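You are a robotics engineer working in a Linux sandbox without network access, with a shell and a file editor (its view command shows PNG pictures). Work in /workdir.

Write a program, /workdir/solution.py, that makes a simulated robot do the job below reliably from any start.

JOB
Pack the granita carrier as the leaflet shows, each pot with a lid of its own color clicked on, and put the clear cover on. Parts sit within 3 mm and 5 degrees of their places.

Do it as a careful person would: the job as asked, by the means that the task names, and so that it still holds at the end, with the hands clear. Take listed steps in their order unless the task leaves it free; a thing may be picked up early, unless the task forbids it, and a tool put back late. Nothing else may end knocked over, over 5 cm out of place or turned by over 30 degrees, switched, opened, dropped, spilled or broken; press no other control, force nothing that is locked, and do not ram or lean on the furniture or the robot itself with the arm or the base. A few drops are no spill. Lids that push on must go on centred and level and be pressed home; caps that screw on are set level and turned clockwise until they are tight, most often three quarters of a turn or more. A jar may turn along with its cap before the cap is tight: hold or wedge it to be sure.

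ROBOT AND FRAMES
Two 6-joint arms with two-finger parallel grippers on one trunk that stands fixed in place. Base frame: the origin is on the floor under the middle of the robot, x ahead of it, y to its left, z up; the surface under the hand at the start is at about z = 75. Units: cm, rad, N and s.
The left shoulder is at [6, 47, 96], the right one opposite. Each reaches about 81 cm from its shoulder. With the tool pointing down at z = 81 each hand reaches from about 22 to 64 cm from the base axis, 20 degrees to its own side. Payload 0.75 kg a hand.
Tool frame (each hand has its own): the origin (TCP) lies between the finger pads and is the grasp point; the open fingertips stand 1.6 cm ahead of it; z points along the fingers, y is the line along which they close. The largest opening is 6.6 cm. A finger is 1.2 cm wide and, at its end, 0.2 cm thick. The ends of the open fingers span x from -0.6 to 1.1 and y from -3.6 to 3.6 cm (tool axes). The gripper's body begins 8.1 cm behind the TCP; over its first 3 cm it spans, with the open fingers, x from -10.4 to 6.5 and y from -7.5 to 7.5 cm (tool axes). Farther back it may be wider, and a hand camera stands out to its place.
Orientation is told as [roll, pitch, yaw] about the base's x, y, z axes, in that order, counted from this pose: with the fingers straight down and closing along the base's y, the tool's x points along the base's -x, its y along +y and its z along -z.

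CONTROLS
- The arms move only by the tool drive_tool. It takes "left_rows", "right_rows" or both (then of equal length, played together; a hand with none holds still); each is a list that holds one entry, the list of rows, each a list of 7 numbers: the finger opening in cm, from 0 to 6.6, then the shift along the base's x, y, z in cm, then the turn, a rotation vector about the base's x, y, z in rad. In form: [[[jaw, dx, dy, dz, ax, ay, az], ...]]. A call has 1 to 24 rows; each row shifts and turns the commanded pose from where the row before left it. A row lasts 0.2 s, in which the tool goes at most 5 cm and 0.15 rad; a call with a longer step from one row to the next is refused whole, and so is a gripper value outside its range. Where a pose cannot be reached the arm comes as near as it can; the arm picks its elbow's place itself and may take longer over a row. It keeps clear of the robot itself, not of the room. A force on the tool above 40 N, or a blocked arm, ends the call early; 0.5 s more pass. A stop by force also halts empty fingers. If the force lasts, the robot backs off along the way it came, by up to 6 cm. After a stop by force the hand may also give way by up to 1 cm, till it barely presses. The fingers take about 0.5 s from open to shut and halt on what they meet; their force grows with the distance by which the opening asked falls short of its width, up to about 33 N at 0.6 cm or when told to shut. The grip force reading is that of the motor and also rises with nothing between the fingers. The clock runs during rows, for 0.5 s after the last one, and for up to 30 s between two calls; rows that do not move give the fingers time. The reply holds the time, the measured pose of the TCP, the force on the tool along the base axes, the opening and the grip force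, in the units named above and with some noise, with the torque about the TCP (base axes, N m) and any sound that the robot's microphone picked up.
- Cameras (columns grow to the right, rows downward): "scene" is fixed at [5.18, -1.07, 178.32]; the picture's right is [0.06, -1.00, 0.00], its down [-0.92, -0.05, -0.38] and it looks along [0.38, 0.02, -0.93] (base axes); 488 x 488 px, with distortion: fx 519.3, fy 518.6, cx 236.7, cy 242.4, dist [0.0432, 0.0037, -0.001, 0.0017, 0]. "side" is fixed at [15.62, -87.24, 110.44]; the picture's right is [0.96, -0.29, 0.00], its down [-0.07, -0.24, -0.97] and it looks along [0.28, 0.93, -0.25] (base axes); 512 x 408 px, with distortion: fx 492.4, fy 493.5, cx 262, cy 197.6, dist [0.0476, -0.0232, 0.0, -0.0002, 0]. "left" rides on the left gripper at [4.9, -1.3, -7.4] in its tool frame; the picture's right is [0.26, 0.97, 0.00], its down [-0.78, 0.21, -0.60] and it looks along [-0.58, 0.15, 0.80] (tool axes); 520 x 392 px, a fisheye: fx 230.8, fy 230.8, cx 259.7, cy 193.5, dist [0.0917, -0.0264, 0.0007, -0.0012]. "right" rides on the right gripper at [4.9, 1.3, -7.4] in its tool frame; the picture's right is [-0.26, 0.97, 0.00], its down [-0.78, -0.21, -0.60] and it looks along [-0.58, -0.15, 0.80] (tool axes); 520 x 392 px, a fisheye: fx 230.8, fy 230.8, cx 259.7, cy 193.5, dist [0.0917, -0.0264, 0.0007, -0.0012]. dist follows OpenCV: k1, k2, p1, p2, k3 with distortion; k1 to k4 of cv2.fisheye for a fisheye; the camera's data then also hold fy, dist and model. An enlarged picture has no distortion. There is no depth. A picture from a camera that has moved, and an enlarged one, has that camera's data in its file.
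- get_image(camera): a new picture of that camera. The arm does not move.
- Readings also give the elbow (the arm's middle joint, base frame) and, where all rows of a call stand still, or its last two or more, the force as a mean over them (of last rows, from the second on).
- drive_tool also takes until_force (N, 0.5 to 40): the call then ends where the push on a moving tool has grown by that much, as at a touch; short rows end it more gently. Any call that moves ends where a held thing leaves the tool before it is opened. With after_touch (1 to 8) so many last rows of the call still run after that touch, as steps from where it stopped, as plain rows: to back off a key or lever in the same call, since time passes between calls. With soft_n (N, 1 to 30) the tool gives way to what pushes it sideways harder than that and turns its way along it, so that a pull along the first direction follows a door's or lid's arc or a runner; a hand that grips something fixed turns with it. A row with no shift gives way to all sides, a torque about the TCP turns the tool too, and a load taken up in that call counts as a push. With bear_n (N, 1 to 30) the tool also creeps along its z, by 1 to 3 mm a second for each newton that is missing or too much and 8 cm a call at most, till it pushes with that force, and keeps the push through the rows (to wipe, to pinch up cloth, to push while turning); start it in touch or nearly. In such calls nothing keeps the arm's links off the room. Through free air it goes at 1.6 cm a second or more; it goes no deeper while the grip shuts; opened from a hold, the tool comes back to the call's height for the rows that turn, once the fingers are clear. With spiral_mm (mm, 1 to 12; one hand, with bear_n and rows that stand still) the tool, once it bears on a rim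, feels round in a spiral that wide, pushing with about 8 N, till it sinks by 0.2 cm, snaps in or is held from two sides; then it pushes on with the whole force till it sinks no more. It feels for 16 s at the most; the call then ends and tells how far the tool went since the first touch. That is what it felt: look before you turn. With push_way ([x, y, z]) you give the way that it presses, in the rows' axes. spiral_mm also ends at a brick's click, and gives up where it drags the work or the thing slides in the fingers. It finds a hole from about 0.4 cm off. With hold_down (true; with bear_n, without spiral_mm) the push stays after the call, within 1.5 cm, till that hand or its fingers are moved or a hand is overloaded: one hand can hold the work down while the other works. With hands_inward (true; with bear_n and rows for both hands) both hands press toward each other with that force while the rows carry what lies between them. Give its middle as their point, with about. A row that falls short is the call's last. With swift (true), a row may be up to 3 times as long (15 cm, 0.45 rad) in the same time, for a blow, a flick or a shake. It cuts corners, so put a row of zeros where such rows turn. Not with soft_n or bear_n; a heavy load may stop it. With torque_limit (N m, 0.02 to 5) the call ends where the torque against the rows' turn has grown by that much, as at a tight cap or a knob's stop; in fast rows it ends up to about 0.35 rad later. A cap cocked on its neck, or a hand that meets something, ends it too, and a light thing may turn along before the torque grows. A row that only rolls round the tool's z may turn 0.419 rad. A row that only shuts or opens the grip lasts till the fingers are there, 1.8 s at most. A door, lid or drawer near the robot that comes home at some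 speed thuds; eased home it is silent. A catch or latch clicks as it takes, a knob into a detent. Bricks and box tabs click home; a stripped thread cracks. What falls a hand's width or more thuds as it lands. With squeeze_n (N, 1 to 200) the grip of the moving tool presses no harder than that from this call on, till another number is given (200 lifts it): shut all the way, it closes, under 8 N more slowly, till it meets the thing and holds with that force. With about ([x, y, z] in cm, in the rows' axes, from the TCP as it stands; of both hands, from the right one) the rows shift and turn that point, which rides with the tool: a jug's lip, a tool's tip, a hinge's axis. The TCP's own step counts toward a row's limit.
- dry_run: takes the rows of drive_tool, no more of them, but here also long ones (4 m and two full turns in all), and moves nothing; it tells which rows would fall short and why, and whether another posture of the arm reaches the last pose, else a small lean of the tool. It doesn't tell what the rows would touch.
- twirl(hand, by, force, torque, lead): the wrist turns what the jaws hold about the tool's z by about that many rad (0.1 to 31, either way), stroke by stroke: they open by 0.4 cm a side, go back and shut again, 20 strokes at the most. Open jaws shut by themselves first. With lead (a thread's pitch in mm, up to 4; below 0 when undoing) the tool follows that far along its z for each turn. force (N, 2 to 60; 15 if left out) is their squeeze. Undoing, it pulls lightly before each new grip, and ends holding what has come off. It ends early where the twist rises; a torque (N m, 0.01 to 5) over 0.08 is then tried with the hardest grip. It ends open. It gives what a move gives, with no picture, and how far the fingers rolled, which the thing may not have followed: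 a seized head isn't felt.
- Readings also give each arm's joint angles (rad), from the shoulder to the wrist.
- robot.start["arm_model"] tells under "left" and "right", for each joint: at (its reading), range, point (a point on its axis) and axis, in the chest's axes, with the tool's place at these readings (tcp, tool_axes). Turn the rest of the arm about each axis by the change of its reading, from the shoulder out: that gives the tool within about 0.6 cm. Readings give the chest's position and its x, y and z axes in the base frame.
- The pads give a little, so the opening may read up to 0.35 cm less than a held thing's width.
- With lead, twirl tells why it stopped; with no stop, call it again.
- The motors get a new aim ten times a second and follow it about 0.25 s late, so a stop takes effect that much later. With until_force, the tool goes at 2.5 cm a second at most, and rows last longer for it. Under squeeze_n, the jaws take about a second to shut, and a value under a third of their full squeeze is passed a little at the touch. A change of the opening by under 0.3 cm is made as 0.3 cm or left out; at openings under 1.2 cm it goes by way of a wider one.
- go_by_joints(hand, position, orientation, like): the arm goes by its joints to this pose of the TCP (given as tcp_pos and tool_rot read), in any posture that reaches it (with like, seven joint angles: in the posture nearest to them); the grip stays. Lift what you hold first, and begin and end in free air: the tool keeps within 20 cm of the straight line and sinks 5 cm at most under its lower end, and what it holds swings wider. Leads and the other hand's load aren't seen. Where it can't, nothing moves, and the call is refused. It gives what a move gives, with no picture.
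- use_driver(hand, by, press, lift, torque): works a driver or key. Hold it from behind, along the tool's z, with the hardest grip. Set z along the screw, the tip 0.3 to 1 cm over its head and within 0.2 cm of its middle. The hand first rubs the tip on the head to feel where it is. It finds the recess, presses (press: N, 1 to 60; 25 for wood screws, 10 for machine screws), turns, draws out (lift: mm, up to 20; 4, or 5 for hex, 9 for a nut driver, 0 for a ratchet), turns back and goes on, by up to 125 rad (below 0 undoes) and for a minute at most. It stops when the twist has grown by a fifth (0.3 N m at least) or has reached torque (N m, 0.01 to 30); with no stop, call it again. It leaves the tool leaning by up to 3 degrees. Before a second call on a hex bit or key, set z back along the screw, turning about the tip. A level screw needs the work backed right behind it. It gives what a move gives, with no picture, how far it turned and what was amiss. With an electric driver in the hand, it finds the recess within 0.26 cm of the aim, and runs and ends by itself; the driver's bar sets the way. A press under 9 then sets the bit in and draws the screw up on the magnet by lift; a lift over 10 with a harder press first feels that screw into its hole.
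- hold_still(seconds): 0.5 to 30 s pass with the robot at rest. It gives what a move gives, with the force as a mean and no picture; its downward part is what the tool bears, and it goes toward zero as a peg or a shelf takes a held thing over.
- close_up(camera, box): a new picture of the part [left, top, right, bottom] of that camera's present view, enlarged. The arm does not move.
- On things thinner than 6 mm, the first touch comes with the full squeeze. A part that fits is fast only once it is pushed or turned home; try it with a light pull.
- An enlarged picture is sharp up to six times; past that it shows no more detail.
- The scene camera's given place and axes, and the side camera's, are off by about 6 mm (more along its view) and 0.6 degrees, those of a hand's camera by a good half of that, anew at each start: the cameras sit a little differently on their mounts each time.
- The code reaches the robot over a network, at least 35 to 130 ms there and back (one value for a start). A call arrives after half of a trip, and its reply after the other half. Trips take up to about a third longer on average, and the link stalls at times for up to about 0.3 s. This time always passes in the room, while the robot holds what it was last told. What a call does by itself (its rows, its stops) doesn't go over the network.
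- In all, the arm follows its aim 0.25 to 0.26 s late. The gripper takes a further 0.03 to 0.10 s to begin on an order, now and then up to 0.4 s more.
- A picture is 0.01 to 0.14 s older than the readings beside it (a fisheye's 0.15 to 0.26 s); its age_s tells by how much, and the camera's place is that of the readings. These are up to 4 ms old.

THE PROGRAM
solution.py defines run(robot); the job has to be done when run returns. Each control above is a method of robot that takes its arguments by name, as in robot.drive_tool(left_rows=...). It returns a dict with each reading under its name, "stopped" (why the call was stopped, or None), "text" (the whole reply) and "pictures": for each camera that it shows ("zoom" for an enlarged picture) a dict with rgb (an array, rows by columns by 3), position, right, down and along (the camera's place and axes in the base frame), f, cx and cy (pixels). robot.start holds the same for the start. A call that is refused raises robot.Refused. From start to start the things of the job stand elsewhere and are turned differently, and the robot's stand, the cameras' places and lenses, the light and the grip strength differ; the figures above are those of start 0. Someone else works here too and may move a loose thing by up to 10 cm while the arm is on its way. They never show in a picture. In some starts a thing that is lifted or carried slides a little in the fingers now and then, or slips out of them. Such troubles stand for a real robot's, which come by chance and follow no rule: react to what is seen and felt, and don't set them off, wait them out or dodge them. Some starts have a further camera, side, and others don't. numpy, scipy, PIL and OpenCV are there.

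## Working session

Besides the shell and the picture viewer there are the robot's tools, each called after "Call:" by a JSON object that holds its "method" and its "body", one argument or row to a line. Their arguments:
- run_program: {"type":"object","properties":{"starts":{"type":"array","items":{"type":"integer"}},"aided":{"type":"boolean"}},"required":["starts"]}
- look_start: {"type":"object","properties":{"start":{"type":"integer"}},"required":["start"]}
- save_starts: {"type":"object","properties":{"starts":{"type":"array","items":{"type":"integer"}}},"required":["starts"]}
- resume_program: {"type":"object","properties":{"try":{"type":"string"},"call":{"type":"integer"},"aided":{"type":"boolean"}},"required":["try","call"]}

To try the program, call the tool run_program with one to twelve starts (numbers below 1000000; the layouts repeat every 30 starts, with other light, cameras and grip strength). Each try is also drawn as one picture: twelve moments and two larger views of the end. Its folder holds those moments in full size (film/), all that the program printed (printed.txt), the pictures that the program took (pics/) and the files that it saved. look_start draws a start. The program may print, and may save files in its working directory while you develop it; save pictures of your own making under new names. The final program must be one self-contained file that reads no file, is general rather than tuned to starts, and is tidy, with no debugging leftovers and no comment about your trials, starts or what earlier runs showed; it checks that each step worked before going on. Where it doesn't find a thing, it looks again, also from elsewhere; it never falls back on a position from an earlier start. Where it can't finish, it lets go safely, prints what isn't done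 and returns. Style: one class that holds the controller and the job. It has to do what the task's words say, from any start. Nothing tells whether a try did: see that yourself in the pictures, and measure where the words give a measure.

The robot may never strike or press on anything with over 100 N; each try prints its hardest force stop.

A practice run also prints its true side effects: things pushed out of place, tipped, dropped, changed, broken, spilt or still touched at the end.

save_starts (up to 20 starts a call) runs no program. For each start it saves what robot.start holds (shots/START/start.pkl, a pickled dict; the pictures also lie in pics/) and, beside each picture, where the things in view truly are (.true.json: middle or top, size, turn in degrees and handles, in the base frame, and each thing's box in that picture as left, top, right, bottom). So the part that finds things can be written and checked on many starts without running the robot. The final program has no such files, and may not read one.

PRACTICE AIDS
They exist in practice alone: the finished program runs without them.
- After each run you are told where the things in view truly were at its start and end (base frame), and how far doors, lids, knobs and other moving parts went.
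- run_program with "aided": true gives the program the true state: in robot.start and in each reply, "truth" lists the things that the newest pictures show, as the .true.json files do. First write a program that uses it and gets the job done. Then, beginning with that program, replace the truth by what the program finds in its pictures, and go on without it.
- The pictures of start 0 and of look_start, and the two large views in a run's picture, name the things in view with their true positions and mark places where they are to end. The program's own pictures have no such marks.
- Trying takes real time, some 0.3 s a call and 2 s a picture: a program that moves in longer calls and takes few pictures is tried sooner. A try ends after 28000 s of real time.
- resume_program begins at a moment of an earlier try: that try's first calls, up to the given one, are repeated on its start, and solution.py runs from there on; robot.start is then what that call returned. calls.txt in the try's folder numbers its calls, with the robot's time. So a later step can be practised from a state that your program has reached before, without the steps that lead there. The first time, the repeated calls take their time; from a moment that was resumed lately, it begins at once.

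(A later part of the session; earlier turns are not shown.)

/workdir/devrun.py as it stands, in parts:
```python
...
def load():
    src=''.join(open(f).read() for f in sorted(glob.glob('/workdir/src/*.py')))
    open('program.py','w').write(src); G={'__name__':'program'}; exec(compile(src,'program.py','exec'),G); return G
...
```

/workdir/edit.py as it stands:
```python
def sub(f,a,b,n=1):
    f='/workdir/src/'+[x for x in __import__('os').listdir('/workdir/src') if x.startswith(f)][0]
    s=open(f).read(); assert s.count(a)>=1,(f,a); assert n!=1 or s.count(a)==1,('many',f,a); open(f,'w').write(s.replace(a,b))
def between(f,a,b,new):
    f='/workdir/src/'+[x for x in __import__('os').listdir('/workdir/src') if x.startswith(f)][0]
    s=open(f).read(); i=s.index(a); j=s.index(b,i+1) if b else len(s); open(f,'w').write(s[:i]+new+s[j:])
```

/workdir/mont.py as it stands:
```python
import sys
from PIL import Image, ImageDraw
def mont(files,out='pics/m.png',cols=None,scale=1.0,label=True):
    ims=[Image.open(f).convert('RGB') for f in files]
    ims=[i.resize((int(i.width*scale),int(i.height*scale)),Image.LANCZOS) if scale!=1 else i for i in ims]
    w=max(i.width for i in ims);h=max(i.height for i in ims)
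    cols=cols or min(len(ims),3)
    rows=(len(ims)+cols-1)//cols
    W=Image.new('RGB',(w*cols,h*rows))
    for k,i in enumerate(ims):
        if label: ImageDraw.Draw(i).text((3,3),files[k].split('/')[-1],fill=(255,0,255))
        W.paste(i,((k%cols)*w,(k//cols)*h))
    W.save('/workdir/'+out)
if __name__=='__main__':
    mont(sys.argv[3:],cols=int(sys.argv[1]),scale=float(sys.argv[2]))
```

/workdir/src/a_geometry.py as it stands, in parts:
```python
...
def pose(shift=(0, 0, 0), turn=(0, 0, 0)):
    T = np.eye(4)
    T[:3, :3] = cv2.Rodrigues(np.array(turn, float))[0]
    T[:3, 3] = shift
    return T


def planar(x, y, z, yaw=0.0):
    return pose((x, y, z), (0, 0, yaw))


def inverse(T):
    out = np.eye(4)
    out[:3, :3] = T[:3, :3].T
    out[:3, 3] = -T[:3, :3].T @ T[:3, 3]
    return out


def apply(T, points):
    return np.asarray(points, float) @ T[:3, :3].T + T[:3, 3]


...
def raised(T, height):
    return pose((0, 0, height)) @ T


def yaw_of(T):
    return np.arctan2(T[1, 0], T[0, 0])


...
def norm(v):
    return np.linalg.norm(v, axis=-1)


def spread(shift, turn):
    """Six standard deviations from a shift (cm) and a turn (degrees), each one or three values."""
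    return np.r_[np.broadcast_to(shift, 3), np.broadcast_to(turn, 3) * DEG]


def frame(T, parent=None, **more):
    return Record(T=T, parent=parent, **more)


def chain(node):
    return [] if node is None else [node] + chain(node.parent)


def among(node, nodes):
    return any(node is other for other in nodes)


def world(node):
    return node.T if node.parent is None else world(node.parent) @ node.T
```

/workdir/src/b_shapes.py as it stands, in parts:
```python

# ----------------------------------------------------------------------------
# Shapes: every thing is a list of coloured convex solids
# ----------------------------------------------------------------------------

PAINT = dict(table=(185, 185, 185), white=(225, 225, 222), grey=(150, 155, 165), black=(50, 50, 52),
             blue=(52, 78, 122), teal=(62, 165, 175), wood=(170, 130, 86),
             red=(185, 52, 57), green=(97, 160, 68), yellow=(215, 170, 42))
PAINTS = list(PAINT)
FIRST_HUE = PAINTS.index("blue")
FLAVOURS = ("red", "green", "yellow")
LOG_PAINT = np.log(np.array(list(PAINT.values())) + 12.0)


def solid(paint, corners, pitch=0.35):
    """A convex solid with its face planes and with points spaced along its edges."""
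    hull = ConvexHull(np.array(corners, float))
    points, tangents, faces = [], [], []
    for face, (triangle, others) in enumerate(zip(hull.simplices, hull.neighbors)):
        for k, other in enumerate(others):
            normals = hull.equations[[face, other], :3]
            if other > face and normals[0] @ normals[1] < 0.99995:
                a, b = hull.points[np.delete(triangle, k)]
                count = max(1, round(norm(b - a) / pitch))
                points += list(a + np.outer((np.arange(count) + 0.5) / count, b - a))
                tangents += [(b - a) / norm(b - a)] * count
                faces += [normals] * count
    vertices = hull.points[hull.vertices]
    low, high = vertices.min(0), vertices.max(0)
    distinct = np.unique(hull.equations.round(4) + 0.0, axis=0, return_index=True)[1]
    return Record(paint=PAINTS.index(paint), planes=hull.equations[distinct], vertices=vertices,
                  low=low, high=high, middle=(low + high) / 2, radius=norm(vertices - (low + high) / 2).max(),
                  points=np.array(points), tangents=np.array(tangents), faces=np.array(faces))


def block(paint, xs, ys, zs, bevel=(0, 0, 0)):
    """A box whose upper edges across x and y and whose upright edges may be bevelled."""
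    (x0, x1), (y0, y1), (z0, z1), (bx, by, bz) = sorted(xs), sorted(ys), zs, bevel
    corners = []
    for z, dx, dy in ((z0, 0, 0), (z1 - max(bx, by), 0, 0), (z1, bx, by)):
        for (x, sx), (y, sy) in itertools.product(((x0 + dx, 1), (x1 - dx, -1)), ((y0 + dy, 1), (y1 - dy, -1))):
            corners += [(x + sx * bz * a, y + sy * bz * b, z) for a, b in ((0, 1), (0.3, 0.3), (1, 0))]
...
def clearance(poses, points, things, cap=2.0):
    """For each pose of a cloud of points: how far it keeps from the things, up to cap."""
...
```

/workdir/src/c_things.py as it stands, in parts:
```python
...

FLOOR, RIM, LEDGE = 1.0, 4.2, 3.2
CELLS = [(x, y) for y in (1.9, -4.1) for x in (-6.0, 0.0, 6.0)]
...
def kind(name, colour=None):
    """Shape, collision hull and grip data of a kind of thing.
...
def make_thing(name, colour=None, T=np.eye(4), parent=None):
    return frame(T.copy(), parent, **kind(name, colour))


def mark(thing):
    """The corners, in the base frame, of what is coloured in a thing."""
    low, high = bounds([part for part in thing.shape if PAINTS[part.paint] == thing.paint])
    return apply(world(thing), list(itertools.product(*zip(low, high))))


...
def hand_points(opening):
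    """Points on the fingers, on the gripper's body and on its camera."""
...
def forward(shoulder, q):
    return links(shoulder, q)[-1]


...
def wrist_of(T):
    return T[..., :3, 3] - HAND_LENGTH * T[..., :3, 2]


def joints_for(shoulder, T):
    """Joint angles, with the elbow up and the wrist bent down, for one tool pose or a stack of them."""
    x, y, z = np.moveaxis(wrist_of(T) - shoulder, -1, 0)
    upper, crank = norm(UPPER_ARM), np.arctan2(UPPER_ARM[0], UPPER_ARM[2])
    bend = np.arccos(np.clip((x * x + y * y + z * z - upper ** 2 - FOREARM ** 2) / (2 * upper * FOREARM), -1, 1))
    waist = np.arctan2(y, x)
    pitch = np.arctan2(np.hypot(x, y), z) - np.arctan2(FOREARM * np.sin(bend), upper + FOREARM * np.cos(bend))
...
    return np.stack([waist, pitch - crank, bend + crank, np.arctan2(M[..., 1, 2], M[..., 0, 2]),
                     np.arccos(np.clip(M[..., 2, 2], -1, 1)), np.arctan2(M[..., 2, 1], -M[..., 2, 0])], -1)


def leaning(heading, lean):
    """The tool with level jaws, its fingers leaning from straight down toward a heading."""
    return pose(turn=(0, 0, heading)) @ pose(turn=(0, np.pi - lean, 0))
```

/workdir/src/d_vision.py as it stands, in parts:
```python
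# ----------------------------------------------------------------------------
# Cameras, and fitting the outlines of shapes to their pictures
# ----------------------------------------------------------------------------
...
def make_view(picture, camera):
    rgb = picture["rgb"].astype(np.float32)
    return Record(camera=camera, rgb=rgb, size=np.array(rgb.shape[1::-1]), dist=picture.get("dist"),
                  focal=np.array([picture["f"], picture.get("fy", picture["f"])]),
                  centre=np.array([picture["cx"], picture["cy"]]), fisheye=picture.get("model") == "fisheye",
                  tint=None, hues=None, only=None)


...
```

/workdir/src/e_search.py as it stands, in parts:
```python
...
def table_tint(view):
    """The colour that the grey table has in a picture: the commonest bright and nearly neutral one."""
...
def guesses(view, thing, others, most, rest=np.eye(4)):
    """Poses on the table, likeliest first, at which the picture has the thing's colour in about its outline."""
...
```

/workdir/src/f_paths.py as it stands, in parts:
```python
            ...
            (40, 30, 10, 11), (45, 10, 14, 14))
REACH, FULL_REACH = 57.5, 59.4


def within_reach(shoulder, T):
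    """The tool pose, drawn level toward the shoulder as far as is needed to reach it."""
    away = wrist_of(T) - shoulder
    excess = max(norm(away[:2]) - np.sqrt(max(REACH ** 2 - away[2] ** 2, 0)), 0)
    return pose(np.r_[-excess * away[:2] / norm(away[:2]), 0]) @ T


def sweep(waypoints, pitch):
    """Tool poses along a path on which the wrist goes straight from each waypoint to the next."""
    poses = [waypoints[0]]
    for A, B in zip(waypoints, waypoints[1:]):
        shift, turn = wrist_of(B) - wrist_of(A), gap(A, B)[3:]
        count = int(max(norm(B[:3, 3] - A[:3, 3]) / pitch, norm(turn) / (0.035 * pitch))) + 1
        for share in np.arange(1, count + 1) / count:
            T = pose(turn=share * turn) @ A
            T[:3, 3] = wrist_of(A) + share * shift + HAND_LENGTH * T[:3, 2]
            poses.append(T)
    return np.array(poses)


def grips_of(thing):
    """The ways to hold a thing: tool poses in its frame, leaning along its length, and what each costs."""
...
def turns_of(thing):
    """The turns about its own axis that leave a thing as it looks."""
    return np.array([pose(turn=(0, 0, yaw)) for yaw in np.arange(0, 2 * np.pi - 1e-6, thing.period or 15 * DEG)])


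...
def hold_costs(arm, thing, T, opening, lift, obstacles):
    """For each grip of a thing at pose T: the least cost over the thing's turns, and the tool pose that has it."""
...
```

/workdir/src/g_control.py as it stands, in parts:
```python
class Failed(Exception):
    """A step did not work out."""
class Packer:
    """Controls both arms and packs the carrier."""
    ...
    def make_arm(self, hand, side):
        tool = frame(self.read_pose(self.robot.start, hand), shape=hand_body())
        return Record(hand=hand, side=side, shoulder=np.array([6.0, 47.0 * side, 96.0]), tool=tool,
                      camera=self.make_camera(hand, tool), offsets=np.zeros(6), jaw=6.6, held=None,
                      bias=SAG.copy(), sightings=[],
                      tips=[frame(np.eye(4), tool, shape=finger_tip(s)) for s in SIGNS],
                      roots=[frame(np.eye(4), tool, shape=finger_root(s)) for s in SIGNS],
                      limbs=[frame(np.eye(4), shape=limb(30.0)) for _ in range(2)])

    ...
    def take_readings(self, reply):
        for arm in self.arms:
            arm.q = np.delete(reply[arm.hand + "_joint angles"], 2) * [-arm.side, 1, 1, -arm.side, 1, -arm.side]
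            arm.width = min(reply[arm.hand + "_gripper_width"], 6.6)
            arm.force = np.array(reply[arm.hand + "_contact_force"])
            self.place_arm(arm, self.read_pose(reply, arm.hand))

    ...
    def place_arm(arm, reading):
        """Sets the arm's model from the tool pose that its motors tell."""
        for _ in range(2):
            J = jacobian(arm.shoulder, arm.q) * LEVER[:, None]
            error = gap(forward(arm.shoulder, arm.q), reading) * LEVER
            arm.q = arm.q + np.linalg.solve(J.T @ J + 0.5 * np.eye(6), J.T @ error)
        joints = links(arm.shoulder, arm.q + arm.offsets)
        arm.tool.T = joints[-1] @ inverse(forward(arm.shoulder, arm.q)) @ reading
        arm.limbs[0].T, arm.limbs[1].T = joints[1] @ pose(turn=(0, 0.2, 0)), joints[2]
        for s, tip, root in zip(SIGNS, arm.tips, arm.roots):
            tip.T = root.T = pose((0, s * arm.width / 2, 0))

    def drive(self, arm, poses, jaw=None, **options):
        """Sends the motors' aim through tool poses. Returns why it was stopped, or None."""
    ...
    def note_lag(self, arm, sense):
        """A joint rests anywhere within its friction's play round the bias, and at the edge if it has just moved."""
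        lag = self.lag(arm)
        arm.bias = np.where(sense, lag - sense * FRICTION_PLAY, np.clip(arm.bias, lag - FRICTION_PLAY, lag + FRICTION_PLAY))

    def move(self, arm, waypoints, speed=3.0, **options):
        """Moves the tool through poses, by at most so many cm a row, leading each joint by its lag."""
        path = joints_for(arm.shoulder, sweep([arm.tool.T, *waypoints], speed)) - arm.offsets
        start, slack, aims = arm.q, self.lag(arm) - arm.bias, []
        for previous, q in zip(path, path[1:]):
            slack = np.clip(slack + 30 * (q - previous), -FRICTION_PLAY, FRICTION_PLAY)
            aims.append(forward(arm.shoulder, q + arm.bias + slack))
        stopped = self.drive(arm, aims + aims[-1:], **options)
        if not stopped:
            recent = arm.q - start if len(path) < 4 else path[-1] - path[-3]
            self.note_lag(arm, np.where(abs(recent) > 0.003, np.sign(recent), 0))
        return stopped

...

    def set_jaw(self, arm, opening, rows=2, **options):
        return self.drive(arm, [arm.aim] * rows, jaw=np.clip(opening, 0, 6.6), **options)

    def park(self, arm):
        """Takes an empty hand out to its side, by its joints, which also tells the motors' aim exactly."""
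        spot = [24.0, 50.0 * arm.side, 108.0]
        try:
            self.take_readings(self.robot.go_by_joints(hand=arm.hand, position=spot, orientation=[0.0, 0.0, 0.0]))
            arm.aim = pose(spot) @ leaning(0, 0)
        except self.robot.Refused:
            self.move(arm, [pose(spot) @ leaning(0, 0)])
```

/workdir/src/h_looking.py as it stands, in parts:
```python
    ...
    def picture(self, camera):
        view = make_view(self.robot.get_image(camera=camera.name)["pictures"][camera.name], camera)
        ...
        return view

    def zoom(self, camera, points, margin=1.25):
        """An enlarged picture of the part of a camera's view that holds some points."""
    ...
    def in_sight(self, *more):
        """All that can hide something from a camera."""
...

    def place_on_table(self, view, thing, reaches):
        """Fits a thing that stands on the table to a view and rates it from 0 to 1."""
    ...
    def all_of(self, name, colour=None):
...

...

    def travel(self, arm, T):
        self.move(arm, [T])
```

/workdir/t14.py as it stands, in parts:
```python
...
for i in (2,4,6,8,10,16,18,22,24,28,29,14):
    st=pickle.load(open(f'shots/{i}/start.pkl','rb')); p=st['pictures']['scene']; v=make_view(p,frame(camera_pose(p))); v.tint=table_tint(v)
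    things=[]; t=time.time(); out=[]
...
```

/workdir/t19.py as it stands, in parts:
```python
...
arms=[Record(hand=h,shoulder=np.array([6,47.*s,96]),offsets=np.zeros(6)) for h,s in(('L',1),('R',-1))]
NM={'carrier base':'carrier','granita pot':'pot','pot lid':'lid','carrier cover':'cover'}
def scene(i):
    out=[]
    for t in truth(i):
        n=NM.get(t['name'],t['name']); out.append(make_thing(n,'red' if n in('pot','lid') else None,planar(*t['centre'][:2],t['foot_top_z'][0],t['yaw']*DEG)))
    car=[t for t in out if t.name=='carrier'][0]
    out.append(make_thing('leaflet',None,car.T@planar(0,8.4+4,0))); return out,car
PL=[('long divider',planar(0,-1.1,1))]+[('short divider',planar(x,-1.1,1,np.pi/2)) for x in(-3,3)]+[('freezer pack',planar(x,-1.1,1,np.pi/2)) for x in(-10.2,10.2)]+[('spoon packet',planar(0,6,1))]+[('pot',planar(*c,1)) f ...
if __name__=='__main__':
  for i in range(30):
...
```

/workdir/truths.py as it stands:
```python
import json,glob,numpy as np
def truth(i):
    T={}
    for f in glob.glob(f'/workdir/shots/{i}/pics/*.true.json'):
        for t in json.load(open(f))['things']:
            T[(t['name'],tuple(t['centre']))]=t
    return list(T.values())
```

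```bash
cd /workdir && python3 - <<'EOF'
from edit import *
sub('c','''    M = Rotation.from_euler("ZY", np.stack([waist, pitch + bend], -1)).inv().as_matrix() @ T[..., :3, :3]
''','''    forearm = Rotation.from_euler("ZY", np.c_[waist.ravel(), (pitch + bend).ravel()])
    M = forearm.inv().as_matrix().reshape(T[..., :3, :3].shape) @ T[..., :3, :3]
''')
EOF
time python3 t19.py
```

```text
 0 52  -5 -99 R23:0.3 L38:0.9 R23:0.3 L30:0.5 R08:0.2 R38:1.2 R38:1.0 R30:0.6 R23:1.2 R38:1.3 R30:0.7 R15:1.1 R30:0.5
 1 50  -2 -90 R23:0.4 L30:0.6 R23:0.3 L15:0.3 R08:0.2 R38:1.4 R38:1.0 R30:0.6 R23:1.3 R38:1.3 R30:0.7 R15:1.2 R38:0.6
 2 58  -6 -85 R38:1.4 R38:0.9 R30:0.4 L45:1.0 R23:0.3  -----  R45:1.6 R38:0.9 R30:2.4 R45:2.3 R38:1.3  -----  R52:1.9
 3 54   2 -93 L38:0.9 L30:0.4 R38:1.1 L15:0.3 R23:0.4  -----  L30:1.9 R38:1.2 R30:2.0 L23:2.0 R38:1.6 R23:2.3 L45:1.3
 4 60  -8 -95 R38:0.9 R45:1.2 R30:0.5 L45:1.1 R15:0.3  -----  R45:1.6 R38:1.0 R30:1.9 R45:2.4 R38:1.3 R23:2.0 R52:1.3
 5 51 -14 -79 R08:0.2 R08:0.1 R00:0.0 R23:0.3 R00:0.1 R30:1.5 R30:0.8 R23:0.4 R23:1.1 R30:0.9 R23:0.6 R15:0.9 R23:0.4
 6 55 -14 -87 R23:0.3 R15:0.2 R08:0.1 R30:0.6 R08:0.1 R38:1.7 R30:0.8 R23:0.5 R23:1.3 R30:0.9 R23:0.6 R15:1.0 R30:0.5
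 7 49 -15 -91 R00:0.1 R08:0.1 R00:0.1 R23:0.4 R00:0.1 R23:0.7 R23:0.9 R23:0.5 R00:0.7 R23:0.9 R23:0.6 R00:0.7 R08:0.1
 8 52   2 -93 L30:0.6 L23:0.3 L38:0.9 L15:0.2 R23:0.4 R45:3.0 L30:1.5 R38:1.0 R30:1.7 L23:1.6 R38:1.4 R23:1.9 L45:0.9
 9 54 -15 -99 R15:0.1 R23:0.2 R08:0.1 R38:1.0 R00:0.1 R30:0.9 R30:0.7 R23:0.4 R00:1.0 R30:0.9 R23:0.6 R08:0.8 R23:0.2
10 53 -14 -82 R15:0.2 R15:0.1 R08:0.1 R23:0.4 R00:0.1 R30:1.6 R30:0.7 R23:0.4 R23:1.2 R30:0.8 R23:0.6 R15:1.0 R23:0.4
11 52  -2 -96 R23:0.4 L30:0.5 R30:0.5 L23:0.3 R15:0.2 R38:1.5 R38:1.2 R30:0.8 R30:1.4 R38:1.6 R30:0.9 R15:1.4 R38:0.6
12 56  -4 -86 R38:1.1 R45:1.0 R30:0.4 L30:0.7 R23:0.3  -----  R45:1.6 R38:1.0 R30:2.1 R38:2.0 R38:1.3 R23:2.2 R52:1.5
13 51  -4 -94 R23:0.4 L38:0.8 R23:0.3 L23:0.4 R08:0.2 R38:1.3 R38:1.0 R30:0.6 R23:1.3 R38:1.3 R30:0.7 R15:1.1 R38:0.5
14 51  -3 -90 R23:0.4 L30:0.8 R23:0.3 L23:0.4 R08:0.2 R38:1.6 R38:1.1 R30:0.6 R23:1.4 R38:1.4 R30:0.7 R15:1.3 R38:0.6
15 54  -5 -94 R23:0.5 R38:0.9 R23:0.3 L30:0.6 R08:0.2 R38:1.7 R38:1.1 R30:0.7 R30:1.4 R38:1.4 R30:0.8 R15:1.4 R38:0.7
16 58  -9 -89 R30:0.8 R30:0.6 R23:0.3 L45:1.3 R15:0.2  -----  R38:1.1 R30:0.8 R30:1.8 R38:1.5 R30:1.0 R23:1.8 R45:1.2
17 52  -1 -94 R30:0.5 L30:0.5 R30:0.5 L15:0.3 R15:0.3 R45:1.8 R38:1.5 R38:0.9 R30:1.4 R38:1.9 R30:1.1 R23:1.5 R45:0.8
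18 49  -6 89 R23:0.3 R15:0.2 R30:0.5 R08:0.2 L30:0.5 R08:0.4 R00:0.9 R30:1.3 R23:1.2 R00:0.9 R15:1.3 R30:0.7 R30:0.4
19 54  -2 -82 L38:0.7 R38:0.8 R30:0.4 L23:0.4 R15:0.3 L45:2.9 R38:1.4 R38:0.9 R30:2.0 R38:1.8 R38:1.3 R23:2.1 L45:1.0
20 51   2 -90 L30:0.5 L23:0.3 R30:0.6 L08:0.2 R15:0.3 L38:1.7 L30:1.4 R38:1.0 R30:1.6 L15:1.4 R30:1.3 R23:1.8 L38:0.7
21 52  -0 -90 R30:0.7 L30:0.6 R30:0.5 L15:0.3 R15:0.3 R45:3.0 R38:1.5 R38:1.0 R30:1.6 L23:1.8 R30:1.2 R23:1.7 R45:0.9
22 50  -1 -88 L30:0.5 L30:0.5 R23:0.3 L15:0.3 R15:0.2 L38:1.7 R38:1.1 R30:0.8 R30:1.4 R38:1.5 R30:0.9 R15:1.5 L38:0.7
23 53  -1 -92 R30:0.6 L30:0.6 R30:0.5 L23:0.3 R15:0.3 R45:2.1 R38:1.5 R38:0.9 R30:1.5 R38:1.9 R30:1.1 R23:1.7 R45:0.9
24 52  -5 -97 R23:0.3 R30:0.8 R23:0.3 L23:0.5 R08:0.2 R38:1.2 R38:1.0 R30:0.6 R23:1.2 R38:1.3 R30:0.6 R15:1.1 R30:0.5
25 55  -8 -84 R30:0.6 R30:0.4 R15:0.2 L38:1.0 R15:0.2  -----  R38:1.0 R30:0.6 R30:1.6 R38:1.3 R30:0.7 R15:1.5 R38:1.0
26 53  -4 -90 R30:0.5 R30:0.7 R23:0.3 L30:0.5 R08:0.2 R38:1.9 R38:1.1 R30:0.7 R30:1.4 R38:1.4 R30:0.8 R15:1.4 R38:0.7
27 50  -3 -89 R23:0.4 L30:0.6 R23:0.2 L15:0.3 R08:0.2 R38:1.4 R38:1.0 R30:0.6 R23:1.3 R38:1.3 R30:0.7 R15:1.1 R38:0.6
28 53  -3 -96 R30:0.5 L38:0.8 R30:0.4 L23:0.4 R15:0.2 R38:1.6 R38:1.3 R30:0.8 R30:1.4 R38:1.6 R30:0.9 R15:1.4 R38:0.7
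29 60  -8 -95 R38:0.9 R45:1.3 R30:0.5 L45:1.1 R23:0.3  -----  R45:1.6 R38:1.0 R30:1.9 R45:2.4 R38:1.3 R23:2.0 R52:1.3
real	0m45.868s
user	0m53.652s
sys	0m0.485s
```

```bash
cd /workdir && python3 mont.py 2 1.3 shots/18/pics/000_scene.png shots/4/pics/000_scene.png; python3 -c "
from truths import truth
for t in truth(18): print(t['name'],t['centre'],t['yaw'])" | head -8
```

```text
carrier base [49.2, -5.8, 77.1] 89.0
long divider [37.2, -1.2, 77.8] -88.0
short divider [32.2, 5.2, 77.8] -88.0
freezer pack [39.9, -21.3, 78.1] -2.0
short divider [32.7, -8.0, 77.8] -88.0
freezer pack [54.4, -22.0, 78.1] 3.0
spoon packet [28.4, -39.3, 77.8] -89.0
granita pot [49.5, 25.0, 77.7] -90.0
```

View /workdir/pics/m.png

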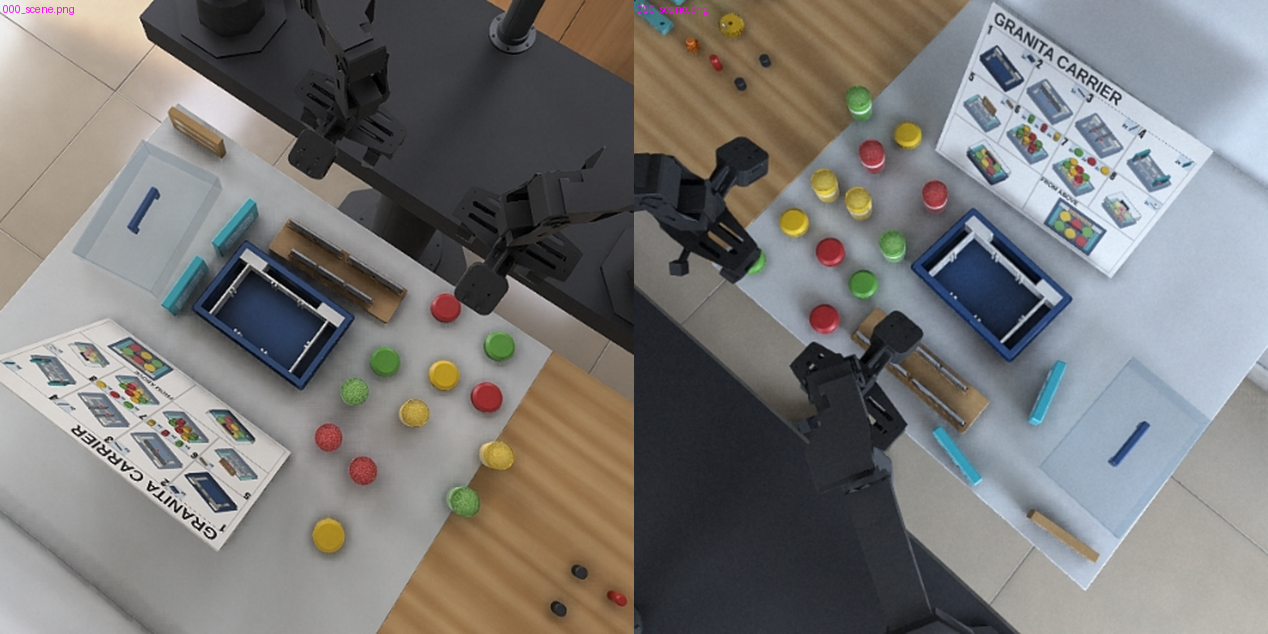

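```bash
cd /workdir && python3 - <<'EOF'
from edit import *
between('h','    def travel(',None,'''    def tie_scene(self, before):
        """Corrects the scene camera, and all that it found, now that the hands have told where the carrier is."""
        shift = self.carrier.T @ inverse(before)
        self.scene.T = shift @ self.scene.T
        view = self.zoom(self.scene, mark(self.carrier))
        fit([view], [self.carrier], self.in_sight(), [(self.scene, spread(0.7, 0.7))], (8, 4, 3))
        for thing in self.things:
            if thing.parent is None and thing is not self.carrier:
                thing.T = shift @ thing.T
                self.place_on_table(thing.view, thing, (20, 10, 5, 3))

    def observe(self, arm, targets, free, from_above=None, reaches=(12, 6, 3)):
        """Looks with a hand's camera, and at some points with the scene camera; corrects the hand and the free frames."""
        views = [self.picture(arm.camera)] + ([] if from_above is None else [self.zoom(self.scene, from_above)])
        arm.tool.T = believed = inverse(arm.fix) @ arm.tool.T
        result = fit(views, targets, self.in_sight(), [(arm.tool, spread(0.15, 0.35)), *free], reaches)
        arm.fix = arm.tool.T @ inverse(believed)
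        result.views = views
        return result
''')
sub('g',"offsets=np.zeros(6), jaw","offsets=np.zeros(6), fix=np.eye(4), jaw")
sub('g',"arm.tool.T = joints[-1] @","arm.tool.T = arm.fix @ joints[-1] @")
sub('g',"path = joints_for(arm.shoulder, sweep([arm.tool.T, *waypoints], speed)) - arm.offsets","path = joints_for(arm.shoulder, inverse(arm.fix) @ sweep([arm.tool.T, *waypoints], speed)) - arm.offsets")
between('g','    def set_jaw',None,'''    def set_jaw(self, arm, opening, rows=2, **options):
        return self.drive(arm, [arm.aim] * rows, jaw=np.clip(opening, 0, 6.6), **options)

    def relax(self, arm):
        """Takes the push off whatever the hand touches."""
        self.drive(arm, [forward(arm.shoulder, arm.q + arm.bias)] * 2)

    def obstacles(self, *but):
        """The things that stand about, except some and what rides on those."""
        moving = [*but, *(arm.tool for arm in self.arms)]
        return [thing for thing in self.things if not any(among(node, moving) for node in chain(thing))]

    def route(self, arm, goal):
        """Waypoints to a tool pose: up, across with room to spare, and down."""
        start, obstacles = arm.tool.T, self.obstacles()
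        points = hand_points(round(arm.jaw, 1))
        if arm.held:
            points = np.r_[points, apply(arm.held.T, arm.held.points)]
        options = []
        for detour, rise in itertools.product((0, 8, 20), (0, 2, 4, 6, 9, 12, 16)):
            top = max(start[2, 3], goal[2, 3]) + rise
            across = [within_reach(arm.shoulder, raised(T, top - T[2, 3]), FULL_REACH - 0.3) for T in (start, goal)]
            if detour:
                across.insert(1, half_way(arm.shoulder, *across, detour))
            poses = sweep(across, 2.0)
            q = joints_for(arm.shoulder, poses) - arm.offsets
            if abs(np.diff(q, axis=0)).max() < 0.5 and (q > JOINT_LOW).all() and (q < JOINT_HIGH).all():
                lowest = (poses[:, 2, :3] @ points.T + poses[:, 2, 3:]).min() - TABLE
                options.append((min(clearance(poses, points, obstacles).min(), lowest), across))
                if options[-1][0] > 1.8:
                    break
        room, across = max(options, key=lambda option: option[0], default=(-1, None))
        if room < 0.2:
            raise Failed("there is no free way for the arm")
        return [T for T, previous in zip(across + [goal], [start] + across) if norm(gap(previous, T) * LEVER) > 0.05] or [goal]

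    def travel(self, arm, goal):
        for other in self.arms:
            if other is not arm and not other.parked:
                self.park(other)
        arm.parked = False
        if stopped := self.move(arm, self.route(arm, goal)):
            raise Failed(f"the {arm.hand} arm was stopped on its way: {stopped}")
        arm.tool.T, arm.fix = inverse(arm.fix) @ arm.tool.T, np.eye(4)

    def park(self, arm):
        """Takes an empty hand out to its side. Going there by the joints also tells the motors' aim exactly."""
        T = pose((24.0, 50.0 * arm.side, 108.0)) @ leaning(0, 0)
        if self.things:
            self.move(arm, self.route(arm, T), 4.5)
        try:
            self.take_readings(self.robot.go_by_joints(hand=arm.hand, position=T[:3, 3].tolist(), orientation=[0.0] * 3))
            arm.aim, arm.bias = T, SAG.copy()
            self.note_lag(arm, np.zeros(6))
        except self.robot.Refused:
            self.move(arm, [T])
        arm.parked = True
''')
sub('g',"held=None,","held=None, parked=False,")
sub('f','''def within_reach(shoulder, T):''','''def within_reach(shoulder, T, reach=57.5):''')
sub('f',"max(REACH ** 2","max(reach ** 2")
sub('f',"REACH, FULL_REACH = 57.5, 59.4","FULL_REACH = 59.4")
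sub('f','def sweep(','''def half_way(shoulder, A, B, detour):
    """A pose between two others, nearer to the shoulder, in which the wrist is not rolled."""
    wrist = (wrist_of(A) + wrist_of(B)) / 2
    bearing = np.arctan2(*(wrist - shoulder)[1::-1])
    T = pose(turn=(0, 0, bearing - yaw_of(A @ pose(turn=(0, 0, np.pi / 2))) + np.pi / 2)) @ A
    T[:3, 3] = wrist - detour * np.array([np.cos(bearing), np.sin(bearing), 0]) + HAND_LENGTH * T[:3, 2]
    return T


def sweep(''')
sub('f',"thing.period or 15 * DEG","thing.period or 10 * DEG")
open('src/i_planning.py','w').write('''
    # ------------------------------------------------------------------------
    # Planning: which hand takes which thing how, and whether by way of a spot that both hands reach
    # ------------------------------------------------------------------------

    def costs_at(self, thing, T, opening, lift):
        """Per arm and grip, what it costs to hold a thing at a pose, and the tool poses."""
        obstacles = [other for other in self.obstacles(thing) if other.name in ("leaflet", "carrier", "cover", "rack")
                     or norm(world(other)[:2, 3] - T[:2, 3]) < 28]
        costs, tools = zip(*(hold_costs(arm, thing, T, opening, lift, obstacles) for arm in self.arms))
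        return Record(cost=np.array(costs), tools=np.array(tools), opening=opening)

    def entries(self, thing, seat):
        """The poses in which a thing can be let go for its seat: upright, or for a slab tilted in the pocket's mouth."""
        yield seat
        for tilt in (8, 14, 20) if thing.name in ("spoon packet", "freezer pack") else ():
            side = np.sign(apply(inverse(world(seat)), (0, 0, TABLE))[1])
            edge = (0, side * thing.width / 2, 0)
            mouth = pose(np.add(edge, (0, side * (0.07 - 0.55 * np.tan(tilt * DEG)), 2.45)), (-side * tilt * DEG, 0, 0))
            yield frame(seat.T @ mouth @ pose(np.negative(edge)), seat.parent, depth=0.75, cost=0.5 + tilt / 20, fine=True)

    def free_spots(self, thing, near=None):
        """Seats on the table, among the other things, where one can be put down: first those that both hands reach."""
        obstacles = self.obstacles(thing)
        border = ConvexHull(self.footprints).equations
        spots = AREA[::4, ::4].reshape(-1, 2)
        spots = spots[(spots @ border[:, :2].T + border[:, 2]).max(1) < -0.5]
        far = np.max([norm(spots - arm.shoulder[:2]) for arm in ([near] if near else self.arms)], 0)
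        spots, far = spots[far < 76], far[far < 76]
        chosen = []
        for yaw in np.arange(0, np.pi, np.pi / 6) if thing.period else [0]:
            poses = np.array([planar(x, y, TABLE, yaw) for x, y in spots])
            room = clearance(poses, thing.points[thing.points[:, 2] < 3][::2], obstacles, 3.0)
            cost = np.where(room > 0.9, np.maximum(far, 56) / 4 - room, np.inf)
            for _ in range(2 if thing.period else 7):
                if np.isfinite(cost.min()):
                    chosen.append(frame(poses[cost.argmin()], depth=0, cost=0, fine=False))
                    cost[norm(spots - spots[cost.argmin()]) < 3.5] = np.inf
        return chosen

    def plan(self, things, seat, spare=()):
        """The cheapest way for one of some like things toward a seat: the next leg, which may end on a relay spot."""
        def cheapest(thing, here, there, end, extra):
            total = here.cost + there.cost + grips_of(thing)[1] + extra
            hand, grip = np.unravel_index(total.argmin(), total.shape)
            return Record(cost=total.min(), thing=thing, arm=self.arms[hand], end=end, opening=here.opening,
                          take=inverse(world(thing)) @ here.tools[hand, grip], put=there.tools[hand, grip])

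        narrow, wide = (round(min(things[0].width + give, 6.6), 1) for give in (0.6, 2.0))
        ends = [(end, self.costs_at(things[0], world(end), narrow, end.depth + 1)) for end in self.entries(things[0], seat)]
        starts = [(thing, self.costs_at(thing, world(thing), wide, 3)) for thing in things]
        best = min((cheapest(thing, here, there, end, end.cost) for thing, here in starts for end, there in ends),
                   key=lambda leg: leg.cost)
        if best.cost > 2.8:
            for spot in self.free_spots(things[0]) + list(spare):
                between = self.costs_at(things[0], world(spot), wide, spot.depth + 2)
                rest = min(cheapest(things[0], between, there, end, end.cost).cost for end, there in ends)
                for thing, here in starts:
                    leg = cheapest(thing, here, between, spot, 0.7 * rest + 0.5 + spot.cost)
                    if leg.cost < best.cost and not thing.relayed:
                        best = leg
        return best

    def seats(self):
        """What goes where, in the leaflet's order. Within a step, the places far from the left hand come first."""
        def seat(name, colour, x, y, z=FLOOR, yaw=0.0, depth=RIM - FLOOR):
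            return frame(planar(x, y, z, yaw), self.carrier, name=name, colour=colour, depth=depth, cost=0, fine=True)

        steps = [[seat("long divider", None, 0, -1.1)],
                 [seat("short divider", None, 3 * s, -1.1, yaw=np.pi / 2) for s in SIGNS],
                 [seat("freezer pack", None, 10.2 * s, -1.1, yaw=np.pi / 2) for s in SIGNS],
                 [seat("spoon packet", None, 0, 6.0)],
                 [seat("pot", colour, *cell) for cell, colour in zip(CELLS, self.layout)],
                 [seat("lid", colour, *cell, z=FLOOR + LID_SEAT, depth=5.5 - LID_SEAT) for cell, colour in zip(CELLS, self.layout)],
                 [seat("cover", None, 0, 0, z=LEDGE, depth=RIM - LEDGE)]]
        return [one for step in steps for one in sorted(step, key=lambda one: -norm(world(one)[:3, 3] - self.arms[0].shoulder))]
''')
sub('c',"FLOOR, RIM, LEDGE = 1.0, 4.2, 3.2","FLOOR, RIM, LEDGE, LID_SEAT = 1.0, 4.2, 3.2, 4.6")
sub('c',"return frame(T.copy(), parent, **kind(name, colour))","return frame(T.copy(), parent, relayed=False, **kind(name, colour))")
EOF
cat > t20.py <<'EOF'
import pickle,time,sys,glob,os
os.environ['OMP_NUM_THREADS']=os.environ['OPENBLAS_NUM_THREADS']='1'
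exec(''.join(open(f).read() for f in sorted(glob.glob('/workdir/src/*.py'))))
from truths import truth
NM={'carrier base':'carrier','granita pot':'pot','pot lid':'lid','carrier cover':'cover'}
def setup(i):
    st=pickle.load(open(f'shots/{i}/start.pkl','rb')); P=Packer(Record(start=st)); rng=np.random.default_rng(i); cols={n:list(rng.permutation(2*FLAVOURS)) for n in('pot','lid')}
    for t in truth(i):
        n=NM.get(t['name'],t['name']); P.things.append(make_thing(n,str(cols[n].pop()) if n in cols else None,planar(*t['centre'][:2],t['foot_top_z'][0],t['yaw']*DEG)))
    P.carrier=P.all_of('carrier')[0]; ld=P.all_of('long divider')[0]; T=raised(ld.T,-1.2)
    if apply(inverse(T),P.all_of('short divider')[0].T[:3,3])[1]>0: T=T@planar(0,0,0,np.pi)
    rack=make_thing('rack',None,T); P.things.append(rack)
    for d in P.all_of('long divider')+P.all_of('short divider'): d.T=inverse(T)@d.T; d.parent=rack
    v=make_view(st['pictures']['scene'],P.scene); v.tint=table_tint(v); L=[make_thing('leaflet',None,T) for T in guesses(v,make_thing('leaflet'),P.in_sight(),6)]
    R=[P.place_on_table(v,l,(6,3)) for l in L]
    P.things.append(L[np.argmax(R)] if R and max(R)>.5 else make_thing('leaflet',None,planar(P.carrier.T[0,3]+8.4+6,P.carrier.T[1,3],75,-np.pi/2)))
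    P.layout=['yellow','red','green','green','yellow','red']; P.footprints=np.array([t.T[:2,3] for t in P.things if t.parent is None])
    return P,max(R,default=0)
if __name__=='__main__':
  for i in map(int,sys.argv[1:]):
    P,r=setup(i); row=[]; t0=time.time(); S=P.seats(); done=[]
    for k,seat in enumerate(S):
        while True:
            C=[t for t in P.all_of(seat.name,seat.colour) if not among(t,done)]
            if not C: row.append('?'); break
            spare=[s for s in S[k+1:] if s.name==seat.name=='pot']
            leg=P.plan(C,seat,spare); row.append('%s%s%02d:%.1f'%('' if leg.end is seat else '~' if leg.end.fine and not among(leg.end,spare) else 'c>' if leg.end.fine else '>',leg.arm.hand[0].upper(),round(np.arccos(-leg.take[2,2])/DEG),leg.cost))
            if leg.end is seat or (leg.end.fine and not among(leg.end,spare)): leg.thing.T,leg.thing.parent=seat.T,seat.parent; done.append(leg.thing); break
            leg.thing.T,leg.thing.parent,leg.thing.relayed=leg.end.T,leg.end.parent,True; row[-1]+='+'
    print(i,'leaf %.2f %.0fs'%(r,time.time()-t0),' '.join(row).replace('+ ','+'),flush=True)
EOF
(python3 t20.py 0 2 18 8 > o1.txt 2>&1 & python3 t20.py 4 7 9 3 > o2.txt 2>&1; wait); cat o1.txt o2.txt
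```

```text
0 leaf 0.06 9s R23:0.5 R23:0.4 L30:1.1 R08:0.2 ~R15:2.8 R38:1.6 L53:2.6 L38:1.5 L38:1.9 >L08:2.3+R38:2.6 L30:0.9 L30:1.9 ? R30:1.9 L38:2.0 ? ? ? R30:0.9
2 leaf 1.00 21s R38:1.7 R30:0.5 R38:1.2 R15:0.5 L00:inf >R00:2.7+~R23:3.0 >L08:2.3+R52:2.5 >L38:2.3+R15:1.4 >L38:2.9+R38:2.1 L45:1.7 >L00:2.6+R45:3.0 L38:2.7 >L15:2.4+R23:2.5 ? ? L45:2.1 ? ? R60:3.0
18 leaf 0.98 12s R15:0.5 R15:0.2 R23:0.9 R08:0.2 R45:2.0 R08:0.7 L52:2.7 L45:2.4 L38:1.6 L38:2.4 L30:2.1 >L45:2.9+R23:1.1 >L00:2.9+R45:3.4 ? ? ? ? L45:3.1 R15:0.6
8 leaf 0.71 6s L30:0.8 L30:1.0 L23:0.5 R23:0.5 >R00:0.8+L23:0.4 ~R30:2.5 L38:1.4 L30:0.8 L30:0.8 L23:1.4 L23:0.4 L30:1.5 L38:2.0 ? ? L15:1.7 ? ? R52:1.7
4 leaf 1.00 20s R30:1.2 R23:0.7 R30:1.9 R15:0.4 L52:2.3 ~R30:2.7 >L30:2.1+R23:1.8 >L23:2.0+R38:1.9 >L23:1.7+R30:1.5 >L23:2.7+R45:2.9 L45:2.0 >L38:2.5+R38:1.3 ? >L38:3.0+R38:1.6 ? >L00:2.7+R45:3.2 ? ? R60:2.2
7 leaf 0.06 9s R00:0.2 R00:0.1 R00:0.1 R00:0.1 R23:0.8 R08:0.9 >L30:1.8+R30:1.0 R38:1.1 R52:2.6 L45:2.0 >L38:2.3+R23:1.0 >L45:2.8+R23:0.6 ? R23:0.7 ? L45:2.4 ? ? R08:0.1
9 leaf 1.00 17s R15:0.3 R08:0.1 R08:0.6 R00:0.1 R38:1.4 R23:1.3 >L15:1.2+R23:1.0 >L30:1.3+R30:0.7 >L30:1.5+R23:0.8 R30:1.9 >L15:0.9+R23:0.4 >L23:0.9+R23:0.4 R15:0.8 >L00:1.1+R23:0.8 ? ? ? ? R15:0.4
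3 leaf 0.08 6s L30:1.2 L30:1.4 L30:0.6 R23:0.5 >R15:0.9+L23:0.4 >R00:2.4+~L30:2.4 L38:1.9 L38:1.0 L30:1.1 L23:1.8 L30:0.5 L38:2.5 L38:2.4 ? ? ? ? L23:0.9 R52:2.0
```

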